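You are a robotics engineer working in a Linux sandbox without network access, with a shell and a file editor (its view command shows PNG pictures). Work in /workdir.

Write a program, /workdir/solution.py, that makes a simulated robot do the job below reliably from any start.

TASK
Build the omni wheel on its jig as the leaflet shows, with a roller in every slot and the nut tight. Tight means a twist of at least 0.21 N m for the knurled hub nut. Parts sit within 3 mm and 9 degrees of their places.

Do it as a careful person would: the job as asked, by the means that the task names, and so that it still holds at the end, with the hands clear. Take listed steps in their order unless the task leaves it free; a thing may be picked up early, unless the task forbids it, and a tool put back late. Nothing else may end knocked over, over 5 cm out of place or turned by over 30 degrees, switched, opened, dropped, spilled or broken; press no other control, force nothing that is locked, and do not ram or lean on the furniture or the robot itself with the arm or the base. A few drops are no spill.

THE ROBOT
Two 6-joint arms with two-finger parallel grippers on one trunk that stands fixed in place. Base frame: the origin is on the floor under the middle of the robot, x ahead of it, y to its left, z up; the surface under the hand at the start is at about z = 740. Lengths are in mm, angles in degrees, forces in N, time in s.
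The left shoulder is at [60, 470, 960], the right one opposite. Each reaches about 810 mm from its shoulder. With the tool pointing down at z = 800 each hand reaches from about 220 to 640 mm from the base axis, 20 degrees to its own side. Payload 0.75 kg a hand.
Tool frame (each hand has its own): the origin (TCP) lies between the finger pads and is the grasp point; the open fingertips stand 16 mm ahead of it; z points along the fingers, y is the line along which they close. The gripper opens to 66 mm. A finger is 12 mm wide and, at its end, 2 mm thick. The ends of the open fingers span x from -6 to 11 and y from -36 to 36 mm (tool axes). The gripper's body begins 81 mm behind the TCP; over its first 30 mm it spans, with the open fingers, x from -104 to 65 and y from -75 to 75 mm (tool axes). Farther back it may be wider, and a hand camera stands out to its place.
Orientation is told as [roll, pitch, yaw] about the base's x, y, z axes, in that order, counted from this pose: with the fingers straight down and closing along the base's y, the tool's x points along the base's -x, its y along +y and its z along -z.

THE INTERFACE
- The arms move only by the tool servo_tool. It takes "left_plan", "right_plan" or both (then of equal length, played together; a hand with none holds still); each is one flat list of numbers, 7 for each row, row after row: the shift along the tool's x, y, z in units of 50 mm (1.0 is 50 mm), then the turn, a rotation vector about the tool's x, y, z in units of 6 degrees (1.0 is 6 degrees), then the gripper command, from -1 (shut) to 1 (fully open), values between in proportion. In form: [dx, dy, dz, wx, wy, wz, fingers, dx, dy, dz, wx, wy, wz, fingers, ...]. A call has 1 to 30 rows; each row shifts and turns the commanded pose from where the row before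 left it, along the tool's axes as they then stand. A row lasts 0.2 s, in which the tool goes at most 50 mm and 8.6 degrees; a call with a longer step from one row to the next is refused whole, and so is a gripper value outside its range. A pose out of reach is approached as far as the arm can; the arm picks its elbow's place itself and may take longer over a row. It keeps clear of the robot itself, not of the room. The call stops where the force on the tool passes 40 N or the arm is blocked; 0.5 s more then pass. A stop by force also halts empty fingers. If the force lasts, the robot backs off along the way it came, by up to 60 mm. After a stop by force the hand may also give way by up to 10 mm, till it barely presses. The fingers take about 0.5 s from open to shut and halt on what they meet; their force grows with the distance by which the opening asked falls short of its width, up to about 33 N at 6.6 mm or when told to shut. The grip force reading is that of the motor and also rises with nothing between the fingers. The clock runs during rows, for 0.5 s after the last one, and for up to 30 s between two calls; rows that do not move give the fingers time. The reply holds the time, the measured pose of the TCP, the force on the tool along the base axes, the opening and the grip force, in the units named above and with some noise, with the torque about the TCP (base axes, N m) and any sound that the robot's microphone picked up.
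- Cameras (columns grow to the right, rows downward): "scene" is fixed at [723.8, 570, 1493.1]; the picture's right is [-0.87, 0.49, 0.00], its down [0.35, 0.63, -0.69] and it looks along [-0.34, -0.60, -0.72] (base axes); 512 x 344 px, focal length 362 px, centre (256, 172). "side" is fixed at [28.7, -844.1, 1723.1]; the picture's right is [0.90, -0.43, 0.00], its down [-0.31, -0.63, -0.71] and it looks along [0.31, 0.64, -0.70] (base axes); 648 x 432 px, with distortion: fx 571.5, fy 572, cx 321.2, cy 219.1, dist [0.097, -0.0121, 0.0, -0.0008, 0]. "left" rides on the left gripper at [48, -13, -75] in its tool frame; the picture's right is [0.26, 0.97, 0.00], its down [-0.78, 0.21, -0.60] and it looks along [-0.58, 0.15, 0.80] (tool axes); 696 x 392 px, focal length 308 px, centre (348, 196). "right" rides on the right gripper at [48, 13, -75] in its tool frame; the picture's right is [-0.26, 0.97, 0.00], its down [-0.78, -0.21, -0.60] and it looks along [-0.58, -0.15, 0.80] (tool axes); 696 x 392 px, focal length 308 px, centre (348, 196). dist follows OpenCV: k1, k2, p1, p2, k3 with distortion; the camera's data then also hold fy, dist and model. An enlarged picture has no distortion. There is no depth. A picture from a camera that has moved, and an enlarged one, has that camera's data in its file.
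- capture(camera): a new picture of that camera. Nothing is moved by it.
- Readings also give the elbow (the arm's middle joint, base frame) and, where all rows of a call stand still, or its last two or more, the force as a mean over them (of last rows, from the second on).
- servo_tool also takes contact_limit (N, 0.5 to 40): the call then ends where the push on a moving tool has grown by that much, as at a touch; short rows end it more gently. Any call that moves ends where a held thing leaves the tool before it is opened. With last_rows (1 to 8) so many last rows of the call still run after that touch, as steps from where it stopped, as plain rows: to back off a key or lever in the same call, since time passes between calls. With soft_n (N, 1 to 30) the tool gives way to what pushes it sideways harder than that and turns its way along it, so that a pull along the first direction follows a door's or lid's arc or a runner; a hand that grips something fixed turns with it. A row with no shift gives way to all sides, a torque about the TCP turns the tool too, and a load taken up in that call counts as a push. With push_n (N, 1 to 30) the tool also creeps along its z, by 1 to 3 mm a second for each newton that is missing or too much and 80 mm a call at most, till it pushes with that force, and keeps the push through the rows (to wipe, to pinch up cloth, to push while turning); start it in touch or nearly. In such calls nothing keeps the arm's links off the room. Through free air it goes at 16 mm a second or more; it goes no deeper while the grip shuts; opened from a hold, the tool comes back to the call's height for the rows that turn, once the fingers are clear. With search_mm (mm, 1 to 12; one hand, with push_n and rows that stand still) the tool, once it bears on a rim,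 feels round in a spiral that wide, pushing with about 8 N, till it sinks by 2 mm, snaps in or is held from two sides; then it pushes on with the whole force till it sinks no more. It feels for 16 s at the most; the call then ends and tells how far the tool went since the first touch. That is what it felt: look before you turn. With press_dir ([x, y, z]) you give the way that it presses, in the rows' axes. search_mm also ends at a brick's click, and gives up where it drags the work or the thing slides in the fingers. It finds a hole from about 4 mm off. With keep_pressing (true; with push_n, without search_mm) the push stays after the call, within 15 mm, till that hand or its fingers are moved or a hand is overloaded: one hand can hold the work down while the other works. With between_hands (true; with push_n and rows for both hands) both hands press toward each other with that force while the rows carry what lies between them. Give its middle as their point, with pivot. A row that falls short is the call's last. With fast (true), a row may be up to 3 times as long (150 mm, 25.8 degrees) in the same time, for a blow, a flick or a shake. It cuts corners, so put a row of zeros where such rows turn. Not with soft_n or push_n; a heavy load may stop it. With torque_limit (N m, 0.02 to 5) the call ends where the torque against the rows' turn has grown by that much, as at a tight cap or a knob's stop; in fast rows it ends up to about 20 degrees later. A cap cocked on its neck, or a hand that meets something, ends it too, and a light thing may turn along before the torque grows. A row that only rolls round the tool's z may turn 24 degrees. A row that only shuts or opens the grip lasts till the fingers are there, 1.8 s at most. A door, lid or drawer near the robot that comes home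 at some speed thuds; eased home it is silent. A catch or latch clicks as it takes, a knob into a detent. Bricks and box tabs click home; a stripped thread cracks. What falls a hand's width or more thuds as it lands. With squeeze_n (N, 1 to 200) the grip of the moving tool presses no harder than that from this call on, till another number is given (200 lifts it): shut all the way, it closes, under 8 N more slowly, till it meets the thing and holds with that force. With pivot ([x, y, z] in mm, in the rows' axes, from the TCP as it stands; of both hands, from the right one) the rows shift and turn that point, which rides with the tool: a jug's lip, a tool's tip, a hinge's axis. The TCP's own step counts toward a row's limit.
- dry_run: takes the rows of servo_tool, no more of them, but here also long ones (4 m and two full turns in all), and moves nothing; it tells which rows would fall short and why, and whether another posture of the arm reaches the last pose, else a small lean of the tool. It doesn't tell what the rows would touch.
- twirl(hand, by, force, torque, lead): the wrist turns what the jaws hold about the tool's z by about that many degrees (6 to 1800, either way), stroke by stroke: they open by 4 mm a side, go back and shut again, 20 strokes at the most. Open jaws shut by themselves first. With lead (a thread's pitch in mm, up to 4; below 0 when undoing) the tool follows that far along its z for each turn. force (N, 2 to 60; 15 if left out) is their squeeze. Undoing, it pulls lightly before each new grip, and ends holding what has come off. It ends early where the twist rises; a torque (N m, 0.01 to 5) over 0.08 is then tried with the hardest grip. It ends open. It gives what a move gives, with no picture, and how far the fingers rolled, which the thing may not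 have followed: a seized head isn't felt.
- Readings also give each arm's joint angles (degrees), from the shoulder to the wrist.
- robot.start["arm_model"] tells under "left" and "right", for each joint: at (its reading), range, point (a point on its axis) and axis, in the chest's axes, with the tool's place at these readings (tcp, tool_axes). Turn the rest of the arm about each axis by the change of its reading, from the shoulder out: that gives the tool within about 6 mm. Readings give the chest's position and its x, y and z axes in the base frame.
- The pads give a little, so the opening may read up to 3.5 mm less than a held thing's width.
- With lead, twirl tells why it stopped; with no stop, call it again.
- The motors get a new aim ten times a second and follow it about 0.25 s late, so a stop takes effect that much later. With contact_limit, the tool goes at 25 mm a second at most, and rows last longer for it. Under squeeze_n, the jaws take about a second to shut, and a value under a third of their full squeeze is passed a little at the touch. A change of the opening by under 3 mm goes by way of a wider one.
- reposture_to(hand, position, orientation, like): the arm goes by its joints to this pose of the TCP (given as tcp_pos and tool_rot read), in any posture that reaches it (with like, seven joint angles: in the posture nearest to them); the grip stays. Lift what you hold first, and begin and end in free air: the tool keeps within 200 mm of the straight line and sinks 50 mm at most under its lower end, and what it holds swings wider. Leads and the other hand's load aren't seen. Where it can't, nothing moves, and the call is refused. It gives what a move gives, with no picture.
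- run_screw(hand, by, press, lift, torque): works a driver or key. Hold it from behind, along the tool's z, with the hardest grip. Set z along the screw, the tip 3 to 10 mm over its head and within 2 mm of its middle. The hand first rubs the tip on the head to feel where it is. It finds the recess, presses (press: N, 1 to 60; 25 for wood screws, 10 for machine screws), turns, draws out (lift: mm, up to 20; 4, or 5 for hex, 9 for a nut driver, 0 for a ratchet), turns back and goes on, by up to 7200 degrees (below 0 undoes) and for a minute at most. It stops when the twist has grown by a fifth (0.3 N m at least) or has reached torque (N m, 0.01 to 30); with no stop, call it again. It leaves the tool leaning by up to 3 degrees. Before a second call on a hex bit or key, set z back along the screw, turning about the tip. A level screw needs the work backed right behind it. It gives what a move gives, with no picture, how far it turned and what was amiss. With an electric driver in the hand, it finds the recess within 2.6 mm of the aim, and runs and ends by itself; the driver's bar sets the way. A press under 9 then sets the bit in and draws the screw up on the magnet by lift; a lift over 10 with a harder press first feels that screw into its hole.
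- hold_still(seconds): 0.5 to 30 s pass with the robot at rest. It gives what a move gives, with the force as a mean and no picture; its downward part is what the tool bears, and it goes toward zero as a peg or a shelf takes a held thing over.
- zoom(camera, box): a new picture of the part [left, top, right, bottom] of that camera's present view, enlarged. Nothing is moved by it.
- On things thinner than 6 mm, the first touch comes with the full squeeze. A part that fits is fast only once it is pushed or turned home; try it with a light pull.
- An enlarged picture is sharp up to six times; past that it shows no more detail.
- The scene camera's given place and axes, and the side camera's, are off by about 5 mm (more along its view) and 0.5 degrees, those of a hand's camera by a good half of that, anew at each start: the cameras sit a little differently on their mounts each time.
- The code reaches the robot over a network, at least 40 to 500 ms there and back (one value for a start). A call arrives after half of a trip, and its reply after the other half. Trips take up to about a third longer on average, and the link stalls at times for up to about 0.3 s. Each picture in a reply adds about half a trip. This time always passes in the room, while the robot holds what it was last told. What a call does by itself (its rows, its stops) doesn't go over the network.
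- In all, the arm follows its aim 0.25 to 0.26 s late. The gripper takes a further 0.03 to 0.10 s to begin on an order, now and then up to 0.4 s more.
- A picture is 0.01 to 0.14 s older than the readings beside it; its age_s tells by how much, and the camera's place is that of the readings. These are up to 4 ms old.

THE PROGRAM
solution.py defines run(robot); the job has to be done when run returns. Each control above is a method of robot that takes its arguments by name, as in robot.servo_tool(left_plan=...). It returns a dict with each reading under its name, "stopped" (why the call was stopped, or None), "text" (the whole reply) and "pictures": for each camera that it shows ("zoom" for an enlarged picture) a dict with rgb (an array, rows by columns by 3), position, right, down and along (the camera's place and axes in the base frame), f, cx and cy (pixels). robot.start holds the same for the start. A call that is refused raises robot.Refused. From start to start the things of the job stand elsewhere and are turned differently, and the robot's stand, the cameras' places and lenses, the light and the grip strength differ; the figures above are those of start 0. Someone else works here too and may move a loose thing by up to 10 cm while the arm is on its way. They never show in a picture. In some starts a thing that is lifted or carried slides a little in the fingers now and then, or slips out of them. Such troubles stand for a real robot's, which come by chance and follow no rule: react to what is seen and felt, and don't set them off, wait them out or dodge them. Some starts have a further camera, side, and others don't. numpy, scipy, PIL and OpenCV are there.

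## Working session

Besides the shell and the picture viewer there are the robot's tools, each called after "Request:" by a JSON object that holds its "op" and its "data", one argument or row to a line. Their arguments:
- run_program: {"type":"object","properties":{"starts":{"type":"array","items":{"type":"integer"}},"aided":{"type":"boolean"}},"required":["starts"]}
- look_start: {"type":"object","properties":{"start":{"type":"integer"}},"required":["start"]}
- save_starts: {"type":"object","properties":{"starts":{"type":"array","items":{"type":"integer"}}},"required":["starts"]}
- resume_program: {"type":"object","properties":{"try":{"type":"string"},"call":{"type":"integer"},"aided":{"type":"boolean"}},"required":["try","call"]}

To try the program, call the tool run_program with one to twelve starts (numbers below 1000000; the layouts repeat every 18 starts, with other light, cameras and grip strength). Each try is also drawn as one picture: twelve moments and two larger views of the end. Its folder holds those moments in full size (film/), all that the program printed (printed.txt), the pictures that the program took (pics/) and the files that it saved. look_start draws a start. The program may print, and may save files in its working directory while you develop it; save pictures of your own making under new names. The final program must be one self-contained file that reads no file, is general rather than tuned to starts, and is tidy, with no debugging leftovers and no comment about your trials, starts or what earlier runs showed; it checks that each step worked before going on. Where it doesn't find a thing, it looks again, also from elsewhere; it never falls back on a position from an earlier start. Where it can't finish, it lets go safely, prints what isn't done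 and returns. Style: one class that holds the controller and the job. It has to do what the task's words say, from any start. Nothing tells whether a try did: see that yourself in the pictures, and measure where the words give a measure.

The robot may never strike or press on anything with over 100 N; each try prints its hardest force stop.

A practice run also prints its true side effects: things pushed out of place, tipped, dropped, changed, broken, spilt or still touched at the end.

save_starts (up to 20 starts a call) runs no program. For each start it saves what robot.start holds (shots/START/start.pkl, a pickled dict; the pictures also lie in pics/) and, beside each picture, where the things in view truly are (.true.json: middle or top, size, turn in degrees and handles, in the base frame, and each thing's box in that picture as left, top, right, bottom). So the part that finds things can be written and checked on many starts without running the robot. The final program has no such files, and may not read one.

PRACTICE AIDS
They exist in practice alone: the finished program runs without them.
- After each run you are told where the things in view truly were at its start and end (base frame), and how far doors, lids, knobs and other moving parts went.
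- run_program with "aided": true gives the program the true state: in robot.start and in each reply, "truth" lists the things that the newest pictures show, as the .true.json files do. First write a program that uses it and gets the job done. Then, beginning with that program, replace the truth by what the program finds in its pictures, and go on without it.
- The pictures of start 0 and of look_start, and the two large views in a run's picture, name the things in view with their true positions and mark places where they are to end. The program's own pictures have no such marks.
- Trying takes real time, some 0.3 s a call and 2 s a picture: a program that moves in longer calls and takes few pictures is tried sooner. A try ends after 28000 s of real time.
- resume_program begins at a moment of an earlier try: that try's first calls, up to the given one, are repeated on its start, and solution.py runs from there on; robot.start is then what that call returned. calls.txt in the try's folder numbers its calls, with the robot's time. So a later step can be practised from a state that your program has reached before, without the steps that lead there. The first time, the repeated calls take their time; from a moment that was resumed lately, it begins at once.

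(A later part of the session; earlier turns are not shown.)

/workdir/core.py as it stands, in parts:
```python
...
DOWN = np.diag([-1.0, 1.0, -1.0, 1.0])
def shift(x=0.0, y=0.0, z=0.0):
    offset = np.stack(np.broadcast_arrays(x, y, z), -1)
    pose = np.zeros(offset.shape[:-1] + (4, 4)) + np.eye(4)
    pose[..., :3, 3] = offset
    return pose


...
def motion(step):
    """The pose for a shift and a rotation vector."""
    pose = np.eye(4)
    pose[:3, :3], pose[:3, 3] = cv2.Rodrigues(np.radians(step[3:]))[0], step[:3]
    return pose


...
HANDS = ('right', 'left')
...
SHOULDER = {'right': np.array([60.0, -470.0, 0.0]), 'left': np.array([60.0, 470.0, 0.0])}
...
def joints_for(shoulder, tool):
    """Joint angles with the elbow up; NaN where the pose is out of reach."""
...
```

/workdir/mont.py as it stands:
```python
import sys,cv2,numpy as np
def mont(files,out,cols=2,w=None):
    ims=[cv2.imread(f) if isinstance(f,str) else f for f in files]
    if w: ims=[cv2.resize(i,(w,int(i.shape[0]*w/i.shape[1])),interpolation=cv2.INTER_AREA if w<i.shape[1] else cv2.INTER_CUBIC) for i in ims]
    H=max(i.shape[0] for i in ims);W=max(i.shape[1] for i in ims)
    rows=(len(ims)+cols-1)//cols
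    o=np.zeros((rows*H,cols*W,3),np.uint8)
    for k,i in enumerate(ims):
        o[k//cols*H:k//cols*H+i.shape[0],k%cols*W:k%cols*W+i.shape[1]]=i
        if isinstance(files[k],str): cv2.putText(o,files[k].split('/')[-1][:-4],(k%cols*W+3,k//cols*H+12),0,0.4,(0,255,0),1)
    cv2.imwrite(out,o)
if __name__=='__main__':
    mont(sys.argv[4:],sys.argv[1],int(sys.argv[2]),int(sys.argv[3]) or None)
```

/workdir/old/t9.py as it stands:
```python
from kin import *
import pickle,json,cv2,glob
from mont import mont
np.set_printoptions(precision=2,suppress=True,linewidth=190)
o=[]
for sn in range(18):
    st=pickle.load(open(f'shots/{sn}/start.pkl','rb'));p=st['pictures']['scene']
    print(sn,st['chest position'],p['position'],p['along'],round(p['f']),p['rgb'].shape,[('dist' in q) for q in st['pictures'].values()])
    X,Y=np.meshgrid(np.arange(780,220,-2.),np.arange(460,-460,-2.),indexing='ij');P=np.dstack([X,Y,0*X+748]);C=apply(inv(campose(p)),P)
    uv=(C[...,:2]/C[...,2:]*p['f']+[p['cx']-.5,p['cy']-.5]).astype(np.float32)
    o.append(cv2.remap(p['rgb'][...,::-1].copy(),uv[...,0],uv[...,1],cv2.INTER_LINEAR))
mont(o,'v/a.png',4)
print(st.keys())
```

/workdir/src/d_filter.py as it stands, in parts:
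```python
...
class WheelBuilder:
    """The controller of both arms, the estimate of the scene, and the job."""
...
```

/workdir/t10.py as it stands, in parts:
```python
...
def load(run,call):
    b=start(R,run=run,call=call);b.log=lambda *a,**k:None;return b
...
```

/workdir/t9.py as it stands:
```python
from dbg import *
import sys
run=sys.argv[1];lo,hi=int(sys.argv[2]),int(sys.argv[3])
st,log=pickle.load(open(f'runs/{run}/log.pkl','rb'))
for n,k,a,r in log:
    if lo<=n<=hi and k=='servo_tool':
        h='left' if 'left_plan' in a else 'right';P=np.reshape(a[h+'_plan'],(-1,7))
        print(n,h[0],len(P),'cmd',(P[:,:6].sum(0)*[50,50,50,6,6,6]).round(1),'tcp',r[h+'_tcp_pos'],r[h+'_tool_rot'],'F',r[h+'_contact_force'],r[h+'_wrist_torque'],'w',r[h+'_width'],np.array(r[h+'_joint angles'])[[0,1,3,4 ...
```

```bash
cd /workdir && python3 t9.py 016_start9 236 249 | cut -c1-220; grep -v -e recognise runs/016_start9/log.txt | sed -n '/^238/,/^247/p' | cut -c1-150; echo; python3 t9.py 016_start1 104 119 | cut -c1-220; grep settle runs/016_start1/log.txt | sed -n 8,16p
```

```text
236 l 4 cmd [22.7  4.4 17.5 -0.2  1.6  0.1] tcp [585.9, 40.7, 787.4] [-12.1, -41.2, -28.2] F [-0.8, -0.4, 4.9] [0.02, 0.07, 0.0] w 18.6 [ 38.  56.  63.  18.  20. -10.] 
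237 l 2 cmd [-22.2 -10.5 -19.2   0.4  -2.3   0.6] tcp [583.7, 41.6, 792.6] [-12.0, -41.4, -28.7] F [10.0, -6.0, -4.6] [0.02, 0.11, 0.0] w 18.6 [ 38.  55.  64.  19.  20. -11.] 
240 l 2 cmd [ 2.6 -0.3  1.3 -0.1 -0.6 -0.9] tcp [583.4, 41.0, 791.9] [-12.8, -41.9, -27.3] F [8.8, -6.2, -4.1] [0.04, 0.1, -0.06] w 18.6 [ 38.  55.  65.  19.  18. -10.] 
241 l 2 cmd [17.   3.4 10.6 -0.3  1.8  0.4] tcp [582.2, 41.4, 789.3] [-11.6, -41.7, -28.6] F [-1.6, 2.5, 2.1] [0.0, -0.04, -0.06] w 18.6 [ 38.  55.  65.  18.  18. -10.] 
242 l 3 cmd [ 0.4 -0.1  5.4 -0.  -0.6  0.1] tcp [583.0, 40.2, 782.4] [-11.9, -41.8, -28.1] F [-4.0, 4.2, 3.0] [0.05, 0.11, -0.05] w 18.6 [ 38.  56.  64.  18.  18. -10.] 
243 l 3 cmd [ 3.2  0.7  3.6 -0.1  0.1 -0.2] tcp [582.0, 39.7, 777.7] [-12.0, -41.7, -27.9] F [-6.0, 3.8, 3.3] [0.05, 0.11, 0.0] w 18.6 [ 38.  56.  64.  18.  17. -10.] 
244 l 2 cmd [-0. -0.  0. -0.  0.  0.] tcp [581.6, 38.9, 777.0] [-12.0, -41.6, -28.3] F [-2.6, 3.0, 1.8] [0.05, 0.06, -0.07] w 25.8 [ 38.  57.  64.  18.  18. -10.] 
245 l 8 cmd [-38.6   0.3 -33.6  -0.5  -1.1  -0.3] tcp [584.7, 40.9, 808.3] [-11.6, -41.4, -28.5] F [4.0, -1.8, -4.5] [-0.01, -0.12, -0.05] w 25.8 [38. 53. 64. 15. 21. -7.] 
248 l 26 cmd [ 100.9  245.5  -95.4  -28.    28.3 -100.3] tcp [408.7, 266.6, 803.0] [1.0, 12.3, 64.0] F [4.3, -1.2, -3.0] [0.02, -0.09, -0.16] w 33.6 [ 24.  26. 107.  16.  50.  77.] 

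104 r 14 cmd [ -4.8  -8.    1.  -41.3   2.3 -56.5] tcp [564.4, 0.1, 838.6] [2.2, -37.0, 74.2] F [-11.9, -7.9, 1.6] [-0.01, -0.04, -0.13] w 38.3 [ 36.  65.  32.  28.  57. -49.] 
107 r 2 cmd [-10.9  -2.4 -13.8   1.6  -0.8   0.6] tcp [566.0, -2.3, 835.8] [2.1, -36.5, 73.3] F [5.7, 4.4, -2.9] [0.07, -0.04, 0.05] w 38.3 [ 36.  65.  32.  28.  57. -48.] 
108 r 2 cmd [-5.1 -0.5 -2.8  0.  -0.6 -0.2] tcp [567.0, -0.7, 843.1] [2.0, -37.0, 73.4] F [-0.9, 0.0, -2.3] [-0.02, -0.12, 0.07] w 38.3 [ 36.  65.  32.  28.  57. -48.] 
109 r 2 cmd [ 4.9  1.2  3.  -0.1  0.1  0. ] tcp [566.5, -1.4, 838.6] [2.2, -37.2, 72.7] F [13.3, 11.2, -2.9] [-0.05, 0.09, -0.05] w 38.3 [ 36.  64.  34.  28.  56. -48.] 
110 r 4 cmd [ 0.  0.  0. -0.  0.  0.] tcp [566.2, -2.0, 839.4] [2.1, -37.2, 72.9] F [13.3, 9.3, -2.6] [-0.12, 0.07, -0.03] w 28.9 [ 36.  64.  34.  28.  56. -48.] 
111 r 18 cmd [12.1 10.8 17.  40.2 -0.4 56.4] tcp [562.5, 0.4, 835.8] [3.5, -35.7, 2.8] F [-8.3, -11.4, 1.4] [0.08, -0.03, 0.14] w 28.9 [ 50.  65.  31. -27.  58.  55.] 
112 r 2 cmd [ 0. -0.  0. -0.  0.  0.] tcp [561.6, 1.0, 835.6] [3.5, -35.8, 2.4] F [-9.5, -11.7, 0.9] [0.02, -0.04, 0.06] w 37.9 [ 50.  65.  31. -27.  58.  55.] 
113 r 14 cmd [ -5.7 -10.6   0.3 -40.7   2.  -55.7] tcp [566.9, -2.9, 837.1] [2.4, -37.2, 72.4] F [4.1, 3.8, 0.7] [-0.08, 0.08, -0.01] w 37.9 [ 36.  64.  34.  28.  55. -48.] 
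114 r 2 cmd [-19.    5.5 -12.9   0.3  -1.5  -1.3] tcp [566.2, -0.7, 842.5] [2.1, -37.7, 72.7] F [7.2, 4.3, -3.0] [0.0, -0.02, -0.07] w 37.9 [ 36.  63.  35.  28.  55. -48.] 
115 r 2 cmd [23.4 -4.  14.5 -0.5  1.9  1.3] tcp [564.6, -3.1, 834.0] [2.1, -36.9, 72.9] F [0.7, 0.6, 1.1] [0.07, 0.04, 0.01] w 37.9 [ 36.  63.  36.  28.  54. -49.] 
116 r 2 cmd [-19.5  -2.4 -17.6   1.3  -2.2  -0.9] tcp [565.9, -1.9, 839.2] [1.7, -37.4, 73.1] F [7.4, 4.8, -3.0] [-0.08, 0.02, 0.02] w 37.9 [ 36.  63.  35.  28.  54. -49.] 
117 r 4 cmd [ 0. -0.  0.  0.  0. -0.] tcp [568.1, -0.8, 848.8] [1.0, -38.3, 73.5] F [9.1, 7.1, -1.4] [-0.02, 0.14, 0.02] w 9.4 [ 36.  62.  36.  29.  54. -49.] 
118 r 18 cmd [16.3 14.7 18.4 38.9  0.1 55.9] tcp [561.8, 4.8, 843.9] [4.6, -36.8, 3.0] F [-7.3, -9.4, 3.9] [-0.02, -0.05, 0.16] w 9.4 [ 50.  64.  33. -27.  56.  55.] 
119 r 2 cmd [ 0. -0. -0. -0. -0.  0.] tcp [561.0, 3.7, 841.7] [4.2, -36.4, 3.0] F [-8.6, -11.4, 3.5] [-0.01, -0.09, 0.0] w 38.2 [ 50.  64.  33. -27.  57.  55.] 
61 settle 0 0.58
70 settle 3 0.42
82 settle 7 1.74
92 settle 3 2.36
100 settle 2 0.86
109 settle 3 0.51
116 settle 3 0.33
123 settle 3 5.73
131 settle 2 0.60
```

```bash
cd /workdir && ls runs/016_start1/o | tr '\n' ' ' | cut -c1-900; python3 mont.py v/a.png 3 560 runs/016_start1/o/00{66,74,89}_refine_left.jpg runs/016_start1/o/0{106,129,163}_refine_left.jpg runs/016_start1/o/0{106,129,163}_refine_right.jpg runs/016_start0/o/0425* runs/016_start9/o/0249* runs/016_start9/o/0221*; python3 - <<'EOF'
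import pickle
st,log=pickle.load(open('runs/016_start9/log.pkl','rb'))
for n,k,a,r in log:
    if n>190 and k=='zoom': print(n,a['camera'],r.get('time_s'),[t['centre'][:2] for t in r['truth'] if t['name']=='rubber roller' and t['centre'][1]>80])
print(log[-2][3]['text'])
EOF
```

```text
0010_refine_right.jpg 0018_refine_left.jpg 0021_locate_right.jpg 0029_refine_left.jpg 0029_refine_right.jpg 0037_refine_left.jpg 0037_refine_right.jpg 0039_locate_right.jpg 0048_refine_left.jpg 0048_refine_right.jpg 0057_refine_left.jpg 0057_refine_right.jpg 0059_locate_right.jpg 0066_refine_left.jpg 0066_refine_right.jpg 0074_refine_left.jpg 0074_refine_right.jpg 0089_refine_left.jpg 0089_refine_right.jpg 0098_refine_left.jpg 0098_refine_right.jpg 0106_refine_left.jpg 0106_refine_right.jpg 0129_refine_left.jpg 0129_refine_right.jpg 0163_refine_left.jpg 0163_refine_right.jpg 0200_refine_left.jpg 0200_refine_right.jpg 0237_refine_left.jpg 0237_refine_right.jpg 0268_refine_left.jpg 0268_refine_right.jpg 0305_refine_left.jpg 0305_refine_right.jpg 
191 right None [[443.0, 348.0], [425.0, 304.0], [407.0, 260.0], [495.0, 327.0], [477.0, 283.0], [459.0, 238.0]]
192 left None [[443.0, 348.0], [425.0, 304.0], [407.0, 260.0], [495.0, 327.0], [477.0, 283.0], [459.0, 238.0]]
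195 left None [[443.0, 348.0], [425.0, 304.0], [407.0, 260.0], [495.0, 327.0], [477.0, 283.0], [459.0, 238.0]]
204 left None [[442.0, 349.0], [406.0, 260.0], [494.0, 328.0], [476.0, 284.0], [458.0, 239.0]]
205 right None [[442.0, 349.0], [406.0, 260.0], [494.0, 328.0], [476.0, 284.0], [458.0, 239.0]]
217 left None [[442.0, 349.0], [406.0, 260.0], [494.0, 328.0], [476.0, 284.0], [458.0, 239.0]]
218 right None [[442.0, 349.0], [406.0, 260.0], [494.0, 328.0], [476.0, 284.0], [458.0, 239.0]]
221 left None [[442.0, 349.0], [406.0, 260.0], [494.0, 328.0], [476.0, 284.0], [458.0, 239.0]]
230 left None [[612.0, 102.0], [619.0, 217.0], [640.0, 172.0], [661.0, 130.0]]
231 right None [[612.0, 102.0], [619.0, 217.0], [640.0, 172.0], [661.0, 130.0]]
238 left None [[612.0, 102.0], [619.0, 217.0], [640.0, 172.0], [661.0, 130.0]]
239 right None [[612.0, 102.0], [619.0, 217.0], [640.0, 172.0], [661.0, 130.0]]
246 left None [[612.0, 102.0], [619.0, 217.0], [640.0, 172.0], [661.0, 130.0]]
247 right None [[612.0, 102.0], [619.0, 217.0], [640.0, 172.0], [661.0, 130.0]]
249 left None [[612.0, 102.0], [619.0, 217.0], [640.0, 172.0], [661.0, 130.0]]
time_s: 486.5
left_tcp_pos: [408.7, 266.6, 803.0]
left_tool_rot: [1.0, 12.3, 64.0]
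left_contact_force: [4.3, -1.2, -3.0]
left_mean force: [4.38, -2.33, -3.4]
left_wrist_torque: [0.02, -0.09, -0.16]
left_width: 33.6
left_grip_force: 0.1
left_joint angles: [24.2, 26.4, 0.0, 106.6, 16.3, 49.6, 77.2]
left_elbow: [229.7, 394.8, 1201.2]
right_tcp_pos: [536.9, -140.1, 932.5]
right_tool_rot: [6.1, -33.0, 75.2]
right_contact_force: [0.4, -1.0, 0.3]
right_mean force: [0.54, 0.59, -0.37]
right_wrist_torque: [0.01, 0.01, 0.03]
right_width: 65.6
right_grip_force: 0.0
right_joint angles: [25.1, 36.5, 0.0, 66.4, 32.6, 63.6, -63.2]
right_elbow: [263.8, -374.1, 1168.0]
left joints allow a turn about the tool's z of: [250.0, -90.0]
chest position: [-0.1, -0.3, 960.0]
chest axes: [[1.0, 0.0, 0.0], [0.0, 1.0, 0.0], [0.0, 0.0, 1.0]]
```

View /workdir/v/a.png

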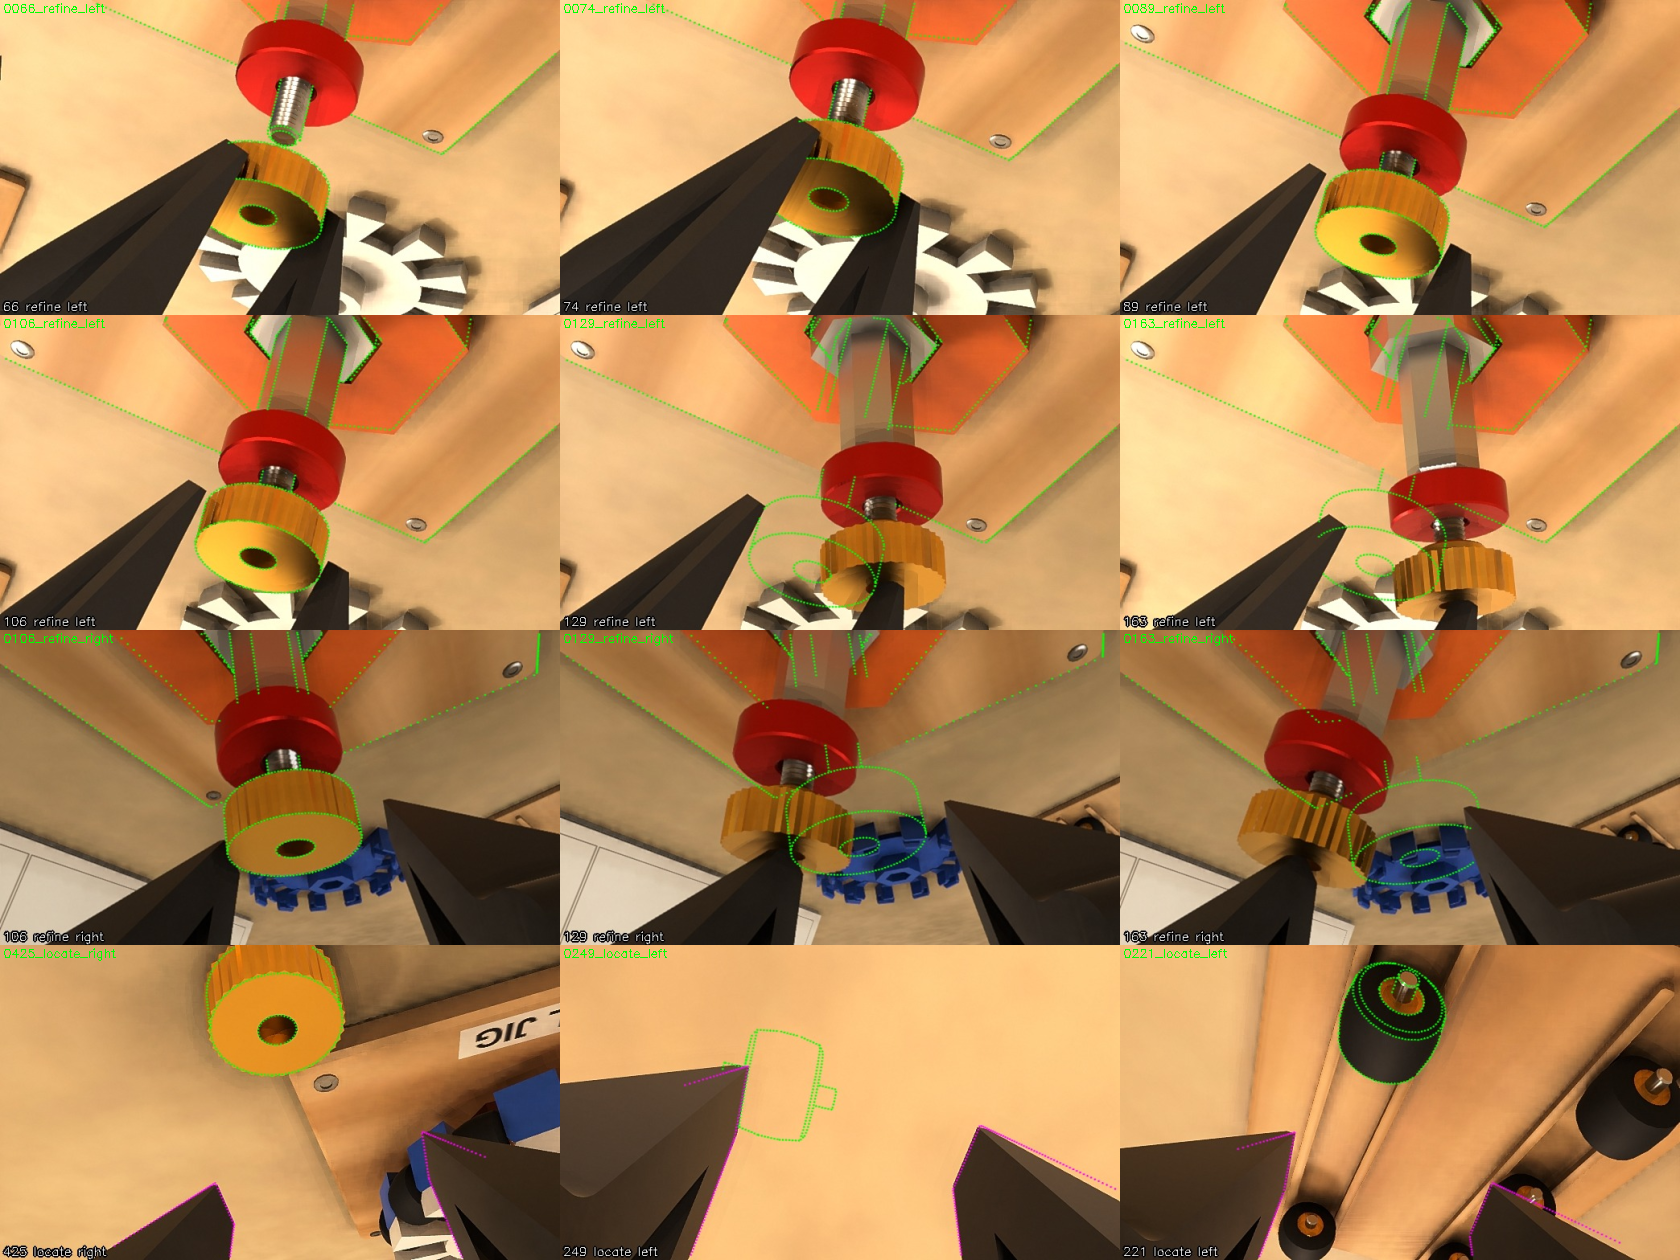

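```bash
cd /workdir && python3 t9.py 016_start9 219 229 | cut -c1-220; grep -v -e recognise runs/016_start9/log.txt | sed -n '/^218/,/^232/p' | cut -c1-150; for r in 0 9; do grep -h -e grasp -e shut runs/016_start$r/log.txt | paste - - | cut -c1-100; done; grep -h settle runs/016_start0/log.txt | awk '{printf "%s:%s ",$3,$4}';echo; grep -h settle runs/016_start9/log.txt | awk '{printf "%s:%s ",$3,$4}'
```

```text
219 l 30 cmd [ -28.3  127.1 -105.6  -10.1    6.8  162.3] tcp [521.5, 293.0, 808.0] [-17.0, -15.0, -51.3] F [8.4, -2.5, -3.2] [0.02, 0.03, 0.02] w 34.4 [ 12.  39.  84.  26.  60. -56.] 
220 l 17 cmd [ 71.5 -63.7  -5.8   7.6  -2.6  55.9] tcp [441.6, 353.7, 803.5] [-1.9, -28.6, -110.5] F [5.6, -0.7, -2.0] [0.06, 0.11, -0.01] w 34.4 [   4.   31.  103.   31.   61. -126.] 
222 l 5 cmd [12.3 -0.4 29.5  2.7  0.3  3.4] tcp [438.6, 354.2, 777.6] [-2.3, -28.5, -113.8] F [-4.5, 0.6, 2.8] [-0.04, 0.09, 0.11] w 34.4 [   4.   35.  102.   30.   60. -130.] 
223 l 4 cmd [ 5.4  0.6 12.2 -0.2 -0.1 -0.2] tcp [438.9, 353.7, 764.5] [-2.3, -28.4, -114.1] F [-4.3, 1.4, 2.7] [0.0, 0.1, 0.0] w 34.4 [   4.   37.  102.   31.   58. -131.] 
224 l 2 cmd [ 0.3 -0.1  0.9  0.2  0.1 -0. ] tcp [439.1, 353.8, 763.8] [-2.2, -28.4, -114.1] F [-3.8, 0.1, 3.1] [0.04, 0.13, 0.01] w 34.4 [   4.   37.  102.   31.   58. -131.] 
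225 l 2 cmd [-0.3 -0.6  0.5  0.1 -0.1  0. ] tcp [439.7, 353.8, 763.7] [-2.0, -28.3, -114.2] F [-2.7, 0.2, 3.1] [0.02, 0.06, 0.05] w 34.4 [   4.   37.  102.   31.   58. -131.] 
226 l 2 cmd [-0.6 -4.1  2.7  0.5 -0.2 -0.2] tcp [438.7, 353.6, 761.8] [-2.2, -28.5, -114.3] F [0.4, 0.1, 2.2] [0.1, -0.05, 0.05] w 34.4 [   4.   37.  102.   31.   58. -131.] 
227 l 4 cmd [-0.  0. -0.  0.  0. -0.] tcp [437.0, 353.0, 760.8] [-2.4, -28.8, -114.2] F [3.3, -0.6, 2.4] [0.05, 0.09, -0.01] w 20.7 [   4.   37.  102.   31.   58. -131.] 
228 l 5 cmd [-13.6   1.5 -27.5  -0.9   0.8  -0.1] tcp [436.4, 353.6, 782.8] [-2.7, -28.4, -113.8] F [5.9, -0.4, -4.1] [-0.07, 0.01, -0.04] w 20.7 [   4.   34.  102.   30.   60. -129.] 
229 l 24 cmd [-258.2   51.2   85.   -23.9   -8.2  -77.4] tcp [587.6, 41.8, 795.0] [-9.5, -30.6, -30.5] F [-10.2, 6.6, 2.4] [0.12, 0.01, -0.05] w 18.6 [37. 60. 48.  9. 41. -1.] 
218 refine {jig:0.92 slotted plate:0.87 hub:0.67 roller 12:0.73}
218 seated roller 12 [0.12 0.24 -0.13 -0.03 -0.11 -0.57]
218 checkpoint roller at 60 degrees
218 plan left roller 10 5.28 4.00 0.00 34.00 [-3.86 36.77 102.84 -32.95 56.90 130.06]
221 locate roller 10 0.73 1.00 0.78
222 settle 0 0.65
226 settle 3 0.60
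226 grasp [0.50 0.50 0.51 -0.10 0.71 -0.12]
227 shut 20.70 12.20
231 refine {jig:0.70 slotted plate:0.85 hub:0.70 roller 10:0.67}
231 in hand [-0.18 0.16 0.52 -0.56 10.31 -0.36] 0.25
235 settle 3 0.87
236 gate 11 10.60 [-5.39 0.19 -2.93 -0.16 0.18 -0.48] [-0.80 -0.40 4.90]
239 refine {jig:0.62 slotted plate:0.89 hub:0.68 roller 10:0.68}
239 in hand [0.03 -0.01 -0.08 -0.24 0.43 0.03] 0.24
241 settle 1 0.81
242 gate 11 5.88 [-1.27 -0.12 -0.07 -0.26 0.22 0.08] [-4.00 4.20 3.00]
243 down 1.11 [-0.91 -1.09 -0.45 -0.33 0.28 -0.09]
247 refine {jig:0.85 slotted plate:0.88 hub:0.68 roller 10:0.70}
247 seated roller 10 [0.25 -0.72 -0.37 0.13 0.04 0.27]
247 checkpoint roller at 90 degrees
247 plan left roller 5 5.30 4.00 0.00 34.00 [-24.08 31.68 107.60 -18.77 43.56 -74.04]
249 locate roller 5 0.12 0.90 0.00
249 EXC Traceback (most recent call last):
  File "/workdir/dbg.py", line 50, in guarded
    try: f()
         ~^^
  File "/workdir/core.py", line 1227, in build
    self.mount(seat)
    ~~~~~~~~~~^^^^^^
  File "/workdir/core.py", line 1206, in mount
    plan = self.take(seat)
  File "/workdir/core.py", line 1114, in take
    raise self.Setback(f'the {name} is no longer where it was')
core.Setback: the roller 5 is no longer where it was

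249 checkpoint end, cpu 60.39
23 grasp [0.37 -0.25 -0.54 0.13 0.09 0.03]	24 shut 15.10 11.90
55 grasp [-0.66 -0.09 -0.89 0.39 0.22 -0.08]	56 shut 29.00 12.50
81 grasp [-0.64 -0.17 0.15 0.31 -0.20 0.15]	82 shut 18.70 12.50
104 grasp [0.26 0.20 0.80 0.06 -0.40 0.14]	105 shut 18.80 12.60
141 grasp [-0.67 0.51 0.22 0.29 0.03 0.07]	142 shut 18.50 12.40
160 grasp [-0.03 -0.64 -0.25 0.12 0.03 0.07]	161 shut 18.80 12.90
180 grasp [0.26 -0.19 -0.49 0.41 0.86 0.04]	181 shut 18.80 12.90
216 grasp [-0.10 -0.87 -0.15 0.64 0.19 -0.06]	217 shut 18.60 13.40
241 grasp [0.50 -0.37 0.02 -0.18 -0.53 0.01]	242 shut 18.90 12.50
263 grasp [-0.49 1.46 0.46 0.68 0.29 0.01]	264 shut 18.50 12.50
291 grasp [-0.09 -0.20 -0.40 0.39 0.05 -0.14]	292 shut 19.00 12.70
324 grasp [0.32 0.08 -0.02 -0.36 1.01 0.22]	325 shut 18.50 12.40
350 grasp [-0.56 0.09 -1.00 0.14 -0.29 -0.11]	351 shut 18.60 13.00
371 grasp [0.01 -0.41 -0.75 0.21 0.33 -0.21]	372 shut 18.70 13.20
391 grasp [-0.51 0.42 -1.27 0.11 0.11 -0.06]	392 shut 31.50 12.80
410 grasp [-0.68 0.46 -0.94 -0.36 0.33 0.01]	411 shut 28.90 12.60
23 grasp [-0.23 0.70 -0.01 -0.17 0.59 -0.11]	24 shut 15.30 12.40
63 grasp [0.13 0.78 0.46 0.10 0.07 -0.07]	64 shut 28.80 12.40
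89 grasp [0.84 -0.45 -0.88 -0.01 -0.41 -0.11]	90 shut 18.40 15.60
109 grasp [0.53 0.16 -1.18 0.33 -0.61 0.29]	110 shut 18.40 16.10
145 grasp [-0.16 -0.31 -0.57 -1.09 0.33 -0.00]	146 shut 18.70 12.10
178 grasp [0.79 -0.21 -0.28 0.17 0.10 -0.43]	179 shut 18.70 12.60
199 grasp [0.69 -0.55 -1.38 0.25 -0.44 0.27]	200 shut 18.70 13.20
226 grasp [0.50 0.50 0.51 -0.10 0.71 -0.12]	227 shut 20.70 12.20
1:0.86 0:0.70 1:0.42 7:2.27 2:0.80 0:0.54 1:0.76 2:0.62 1:0.52 2:0.51 2:0.42 2:0.60 2:0.61 5:0.82 1:0.39 4:0.59 3:0.82 2:0.85 0:0.92 1:0.67 0:0.56 1:0.83 1:0.74 7:1.08 1:0.51 3:0.40 3:1.00 3:0.85 1:0.94 2:0.51 1:0.69 1:0.94 3:1.39 7:1.87 1:0.35 0:0.30 4:0.56 4:0.50 0:0.56 0:0.73 7:1.22 1:0.85 0:0.62 2:0.46 0:0.93 1:0.50 0:0.76 2:0.36 0:0.67 2:0.54 0:0.75 0:0.94 0:0.57 0:0.56 
0:0.43 0:0.73 1:0.30 1:0.28 4:0.55 0:0.51 1:0.91 1:0.77 2:0.65 0:0.32 1:0.80 3:0.57 0:0.55 1:0.98 0:0.57 7:1.64 4:0.51 3:0.92 0:0.76 3:0.61 7:1.04 1:0.86 1:0.75 0:0.77 2:0.99 0:0.72 7:2.51 0:0.65 3:0.60 3:0.87 1:0.81 
```

```bash
cd /workdir && cat > jd.py <<'EOF'
"""joint data of a run: aims and readings for each call"""
from dbg import *
import sys
def joint_data(run):
    st,log=pickle.load(open(f'/workdir/runs/{run}/log.pkl','rb'))
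    sh={h:np.round(st['chest position'])+SHOULDER[h] for h in HANDS}
    rd=WheelBuilder.read_tool
    aim={h:rd(st,h) for h in HANDS};out={h:[] for h in HANDS};t0=0
    for n,k,a,r in log:
        if k=='zoom': continue
        for h in HANDS:
            rows=[];g=None
            if k=='reposture_to' and a['hand']==h:
                aim[h]=shift(*a['position'])@motion(np.r_[0,0,0,np.degrees(Rotation.from_euler('xyz',a['orientation'],degrees=True).as_rotvec())])@DOWN
            if h+'_plan' in a:
                for p in np.reshape(a[h+'_plan'],(-1,7)):
                    aim[h]=aim[h]@motion(p[:6]*[50,50,50,6,6,6]);rows.append(joints_for(sh[h],aim[h]));g=p[6]
                if r['stopped']: aim[h]=rd(r,h)
            out[h].append(Record(n=n,t=r['time_s'],rows=np.array(rows),aim=joints_for(sh[h],aim[h]),q=joints_for(sh[h],rd(r,h)),g=g,w=r[h+'_width'],F=r[h+'_contact_force'],M=r[h+'_wrist_torque'],sh=sh[h],tcp=np.array(r[h+'_tcp_pos'])))
    return out
if __name__=='__main__':
    run,h,lo,hi=sys.argv[1],sys.argv[2],int(sys.argv[3]),int(sys.argv[4])
    d=joint_data(run)[h]
    f=lambda v:' '.join(f'{x:6.2f}' for x in v)
    for p,c in zip(d,d[1:]):
        if lo<=c.n<=hi: print(c.n,f'{len(c.rows):2d} {c.t-p.t:4.1f} dA',f((c.aim-p.aim).clip(-99,99)),' dq',f(c.q-p.q),' A-q',f(c.aim-c.q),c.w)
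EOF
python3 jd.py 016_start1 right 66 119; python3 jd.py 016_start9 left 229 245
```

```text
67  2  2.9 dA   0.81   1.69  -2.28   0.32  -0.35   0.26  dq   0.13   1.04  -0.74   0.16  -1.02  -0.04  A-q   0.37  -0.50  -1.16   0.52  -0.00  -0.23 28.9
68  2  1.1 dA   0.10  -0.12   0.27  -0.16  -0.21   0.01  dq   0.18  -0.01   0.05   0.01  -0.44   0.03  A-q   0.29  -0.61  -0.95   0.34   0.22  -0.25 28.9
69  2  1.2 dA  -0.64  -0.08   0.89  -0.01  -0.00   0.03  dq  -0.08   0.00   0.12   0.34   0.20  -0.08  A-q  -0.27  -0.69  -0.17  -0.00   0.02  -0.14 28.8
70  2  1.2 dA  -0.06   0.02   0.02   0.23   0.06  -0.14  dq  -0.02   0.04  -0.11   0.00   0.22   0.01  A-q  -0.31  -0.70  -0.04   0.22  -0.13  -0.28 28.8
71  3  1.3 dA  -0.01   0.39   0.02   0.17  -0.44  -0.25  dq  -0.01  -0.03   0.09   0.11  -0.13  -0.11  A-q  -0.31  -0.28  -0.11   0.28  -0.44  -0.42 28.8
72  2  1.2 dA   0.01  -0.45  -0.97  -0.58   0.91   0.93  dq  -0.01   0.16  -0.63  -0.82   1.05   0.70  A-q  -0.29  -0.89  -0.46   0.51  -0.58  -0.20 28.9
75  2  2.9 dA  -0.20  -2.81   3.81   2.85  -3.19  -3.45  dq  -0.16  -1.03   3.48   2.63  -3.08  -2.88  A-q  -0.32  -2.68  -0.13   0.73  -0.68  -0.77 28.9
76  2  1.2 dA   0.02   0.05  -0.98  -0.32   0.25   0.43  dq  -0.05  -0.25   0.19   0.19  -0.19  -0.32  A-q  -0.25  -2.38  -1.30   0.21  -0.24  -0.01 28.9
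77  2  1.2 dA  -0.01  -0.09   0.19   0.22  -0.27  -0.25  dq   0.00  -0.13  -0.54  -0.01   0.11   0.05  A-q  -0.27  -2.35  -0.57   0.44  -0.62  -0.31 28.8
78  2  1.1 dA  -0.01   2.00   0.37  -0.03   0.22   0.07  dq  -0.02   0.30   0.39   0.20  -0.16  -0.05  A-q  -0.26  -0.65  -0.59   0.21  -0.24  -0.19 28.8
79  2  1.2 dA  -0.02  -1.87  -0.45   0.17  -0.20  -0.10  dq  -0.03  -0.02   0.16   0.24  -0.43  -0.09  A-q  -0.24  -2.50  -1.20   0.14  -0.01  -0.20 28.8
80  2  1.2 dA  -0.01  -0.15   0.25   0.17  -0.23  -0.14  dq  -0.01  -0.05   0.03  -0.01   0.03   0.01  A-q  -0.24  -2.60  -0.98   0.32  -0.27  -0.34 28.8
81  2  1.2 dA   0.01  -0.05   0.01  -0.00   0.00  -0.00  dq  -0.02  -0.12  -0.38  -0.03   0.45  -0.06  A-q  -0.21  -2.53  -0.59   0.35  -0.72  -0.28 28.8
82  2  1.3 dA  -0.02   1.98   0.28  -0.01   0.31  -0.01  dq   0.01   0.15   0.81   0.41  -1.02  -0.21  A-q  -0.24  -0.70  -1.12  -0.07   0.61  -0.08 28.8
83  2  1.1 dA   0.00  -0.07   0.88   0.51  -1.09  -0.59  dq  -0.01  -0.06   0.14   0.15  -0.12  -0.30  A-q  -0.23  -0.71  -0.37   0.28  -0.36  -0.37 28.8
84  6  2.0 dA  -1.61   5.23 -10.86   3.66  10.09  -9.33  dq  -1.61   5.48 -10.93   3.79  10.19  -9.06  A-q  -0.23  -0.96  -0.31   0.16  -0.47  -0.64 28.6
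85 18  4.4 dA  14.33  -1.52   3.11 -62.13  -3.17  99.00  dq  13.64  -2.12   4.64 -62.01  -4.11 108.94  A-q   0.47  -0.36  -1.83   0.04   0.48   0.11 28.6
86  2  1.3 dA   0.00   0.00   0.00   0.00   0.00   0.00  dq   0.07   0.02  -0.36   0.00   0.22   0.22  A-q   0.40  -0.38  -1.47   0.04   0.26  -0.11 38.9
87 14  3.6 dA -14.04   2.54  -6.43  58.95   6.70 -99.00  dq -13.30   2.76  -6.71  59.00   6.70 -106.93  A-q  -0.34  -0.61  -1.20  -0.00   0.26   0.02 38.9
90  2  3.1 dA   0.82  -3.01   2.64  -0.67  -2.00   1.54  dq   0.15  -0.97   1.44  -0.84  -1.56   1.33  A-q   0.34  -2.64   0.01   0.17  -0.18   0.23 38.9
91  2  1.2 dA  -0.65   1.91  -0.17   0.22   0.41  -0.06  dq  -0.02  -0.01   0.75   0.15   0.17  -0.04  A-q  -0.29  -0.72  -0.91   0.24   0.06   0.21 38.9
92  2  1.2 dA  -0.02  -2.00  -0.28   0.14  -0.43  -0.10  dq  -0.01  -0.14  -0.92   0.18   0.06   0.12  A-q  -0.29  -2.57  -0.27   0.20  -0.43  -0.01 38.9
93  4  2.2 dA   0.00   0.00   0.00   0.00   0.00   0.00  dq   0.00  -0.08  -0.03  -0.45   0.00   0.29  A-q  -0.29  -2.50  -0.25   0.65  -0.43  -0.30 28.3
94 18  4.5 dA  13.95   2.08  -0.46 -56.01   0.29  99.00  dq  13.02   0.18   0.17 -55.21  -0.29 102.60  A-q   0.63  -0.59  -0.88  -0.15   0.16   0.58 28.3
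95  2  1.4 dA   0.00   0.00  -0.00   0.00   0.00  -0.00  dq   0.23   0.93  -0.56  -0.08   0.15   0.31  A-q   0.40  -1.52  -0.32  -0.06   0.00   0.27 38.8
96 14  3.5 dA -13.89   0.48  -0.51  55.90   0.67 -99.00  dq -13.09  -0.49   0.30  55.28   0.56 -103.03  A-q  -0.41  -0.55  -1.12   0.55   0.11  -0.66 38.8
99  2  3.2 dA   0.07  -2.51   1.63  -0.47  -1.07   1.30  dq  -0.07   0.07  -0.27  -0.53  -0.43   0.79  A-q  -0.27  -3.13   0.78   0.61  -0.53  -0.14 38.8
100  2  1.1 dA  -0.19  -0.66   1.55   1.19  -0.91  -1.71  dq  -0.17  -0.78   1.62   1.13  -0.81  -1.02  A-q  -0.28  -3.01   0.71   0.67  -0.62  -0.84 38.8
101  4  2.2 dA  -0.00   0.00  -0.00  -0.00   0.00   0.00  dq  -0.00  -0.16   0.30   0.06  -0.10  -0.25  A-q  -0.28  -2.85   0.41   0.62  -0.52  -0.59 29.3
102 18  4.4 dA  13.97   2.88  -2.83 -56.03   1.69  99.00  dq  13.27   1.08  -2.04 -55.29   1.53 103.02  A-q   0.42  -1.04  -0.38  -0.12  -0.35   0.36 29.3
103  2  1.3 dA   0.00  -0.00   0.00   0.00   0.00   0.00  dq   0.02   0.06  -0.07  -0.00  -0.01   0.26  A-q   0.39  -1.10  -0.31  -0.12  -0.35   0.10 38.3
104 14  3.6 dA -13.91  -0.38   0.85  55.87  -0.51 -99.00  dq -13.15  -0.81   1.54  55.45  -0.92 -103.54  A-q  -0.37  -0.68  -1.00   0.30   0.06  -0.13 38.3
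107  2  2.8 dA   0.07  -2.55   2.03  -0.71  -1.28   1.27  dq  -0.03  -0.13   0.60  -0.77  -0.56   0.95  A-q  -0.26  -3.09   0.42   0.36  -0.66   0.19 38.3
108  2  1.2 dA   0.00   0.28  -1.34   0.15   0.57   0.17  dq  -0.00  -0.09  -1.02   0.07   0.62   0.29  A-q  -0.26  -2.72   0.10   0.44  -0.72   0.07 38.3
109  2  1.1 dA  -0.03  -0.71   2.41   0.56  -1.35  -0.96  dq  -0.00  -0.60   2.15   0.50  -1.68  -0.33  A-q  -0.28  -2.83   0.35   0.50  -0.39  -0.56 38.3
110  4  2.2 dA   0.00   0.00   0.00   0.00   0.00   0.00  dq  -0.03  -0.31   0.47   0.08  -0.10  -0.29  A-q  -0.25  -2.52  -0.11   0.42  -0.29  -0.27 28.9
111 18  4.4 dA  13.94   3.71  -4.44 -55.79   3.10  99.00  dq  13.19   1.50  -2.86 -55.10   2.37 102.87  A-q   0.51  -0.31  -1.69  -0.27   0.44   0.59 28.9
112  2  1.4 dA  -0.00   0.00  -0.00   0.00   0.00  -0.00  dq   0.18   0.14  -0.21  -0.34   0.26   0.62  A-q   0.33  -0.45  -1.48   0.06   0.18  -0.03 37.9
113 14  3.6 dA -13.97  -1.99   4.03  55.67  -3.05 -99.00  dq -13.48  -1.49   3.22  55.60  -2.86 -103.39  A-q  -0.16  -0.95  -0.67   0.13  -0.02  -0.14 37.9
114  2  1.2 dA   0.65  -1.70  -0.22   0.13   0.11  -0.17  dq   0.17  -0.58   0.30   0.18  -0.26  -0.12  A-q   0.32  -2.07  -1.19   0.09   0.35  -0.19 37.9
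115  2  1.3 dA  -0.64   1.61   1.02  -0.18  -0.34  -0.15  dq   0.00   0.16   0.99  -0.25  -0.39  -0.43  A-q  -0.32  -0.63  -1.15   0.16   0.39   0.10 37.9
116  2  1.2 dA   0.04  -2.06   0.03   0.26  -0.61  -0.26  dq   0.01  -0.26  -0.28   0.04  -0.06   0.03  A-q  -0.30  -2.42  -0.85   0.38  -0.16  -0.19 37.9
117  4  3.0 dA  -0.00   0.00  -0.00  -0.00   0.00   0.00  dq  -0.06  -0.73  -0.03   0.22  -0.23  -0.22  A-q  -0.24  -1.69  -0.81   0.16   0.07   0.03 9.4
118 18  4.4 dA  13.92   3.08  -2.72 -55.56   2.25  99.00  dq  13.43   1.29  -2.15 -55.90   1.69 103.87  A-q   0.26   0.09  -1.38   0.51   0.63  -0.24 9.4
119  2  1.4 dA   0.00   0.00   0.00   0.00   0.00   0.00  dq   0.01   0.27  -0.28   0.12   0.57  -0.04  A-q   0.25  -0.17  -1.09   0.39   0.06  -0.20 38.2
229 24  5.8 dA -32.74  27.08 -54.75  20.79 -20.18 -99.00  dq -32.78  26.30 -54.77  20.78 -19.13 -127.84  A-q  -0.17  -1.19   0.05   0.06  -1.05  -0.20 18.6
232  4  3.8 dA  -0.32  -6.05  15.94  -9.18 -20.44  10.01  dq  -0.21  -4.34  15.24  -8.90 -20.76   9.48  A-q  -0.28  -2.90   0.75  -0.22  -0.73   0.33 18.6
233  2  1.2 dA   0.12  -0.07  -0.35  -0.05   0.94   0.03  dq  -0.01  -0.26   0.28   0.15   0.94   0.05  A-q  -0.16  -2.70   0.12  -0.42  -0.73   0.31 18.6
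234  2  1.2 dA   0.52  -0.09  -0.85   0.14   0.16  -0.09  dq  -0.02  -0.10  -0.33   0.60  -0.08  -0.37  A-q   0.39  -2.70  -0.40  -0.88  -0.49   0.59 18.6
235  2  1.3 dA  -0.04  -0.04   0.50   0.48   0.05  -0.94  dq  -0.01  -0.19  -0.03  -0.05  -0.22  -0.59  A-q   0.36  -2.55   0.13  -0.35  -0.22   0.24 18.6
236  4  1.6 dA  -0.02   2.64  -0.06  -0.80  -0.92   1.11  dq   0.06   0.48   0.13  -0.34  -1.17   0.09  A-q   0.28  -0.39  -0.06  -0.82   0.03   1.27 18.6
237  2  1.1 dA  -0.54  -3.19   1.22   0.17  -0.50  -0.18  dq   0.01  -1.09   1.21  -0.86  -0.18   1.24  A-q  -0.28  -2.48  -0.05   0.21  -0.29  -0.15 18.6
240  2  3.2 dA  -0.14  -0.07   1.02  -0.66  -1.54  -0.29  dq  -0.15  -0.09   0.68  -0.27  -1.33  -0.71  A-q  -0.26  -2.47   0.30  -0.18  -0.50   0.27 18.6
241  2  1.2 dA  -0.01   1.70  -0.16   0.40   0.28   0.16  dq  -0.15   0.14   0.03   1.39   0.13  -0.51  A-q  -0.13  -0.92   0.11  -1.18  -0.36   0.94 18.6
242  3  1.4 dA  -0.10   1.03  -0.91  -0.26  -0.72   0.29  dq  -0.07   1.04  -0.55  -0.30  -0.66  -0.07  A-q  -0.16  -0.93  -0.25  -1.14  -0.42   1.30 18.6
243  3  1.4 dA  -0.05   0.63  -0.31   0.25  -0.22  -0.42  dq  -0.12   0.48   0.01  -0.08  -0.43  -0.13  A-q  -0.09  -0.77  -0.57  -0.81  -0.21   1.01 18.6
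244  2  1.4 dA  -0.00   0.00  -0.00   0.00   0.00  -0.00  dq   0.01   0.17  -0.25  -0.72   0.28   0.96  A-q  -0.10  -0.94  -0.32  -0.08  -0.49   0.04 25.8
245  8  2.5 dA   0.63  -4.86  -0.40   4.17   4.09  -4.31  dq   0.28  -3.25  -0.25   3.26   3.61  -3.10  A-q   0.25  -2.55  -0.47   0.83  -0.01  -1.16 25.8
```

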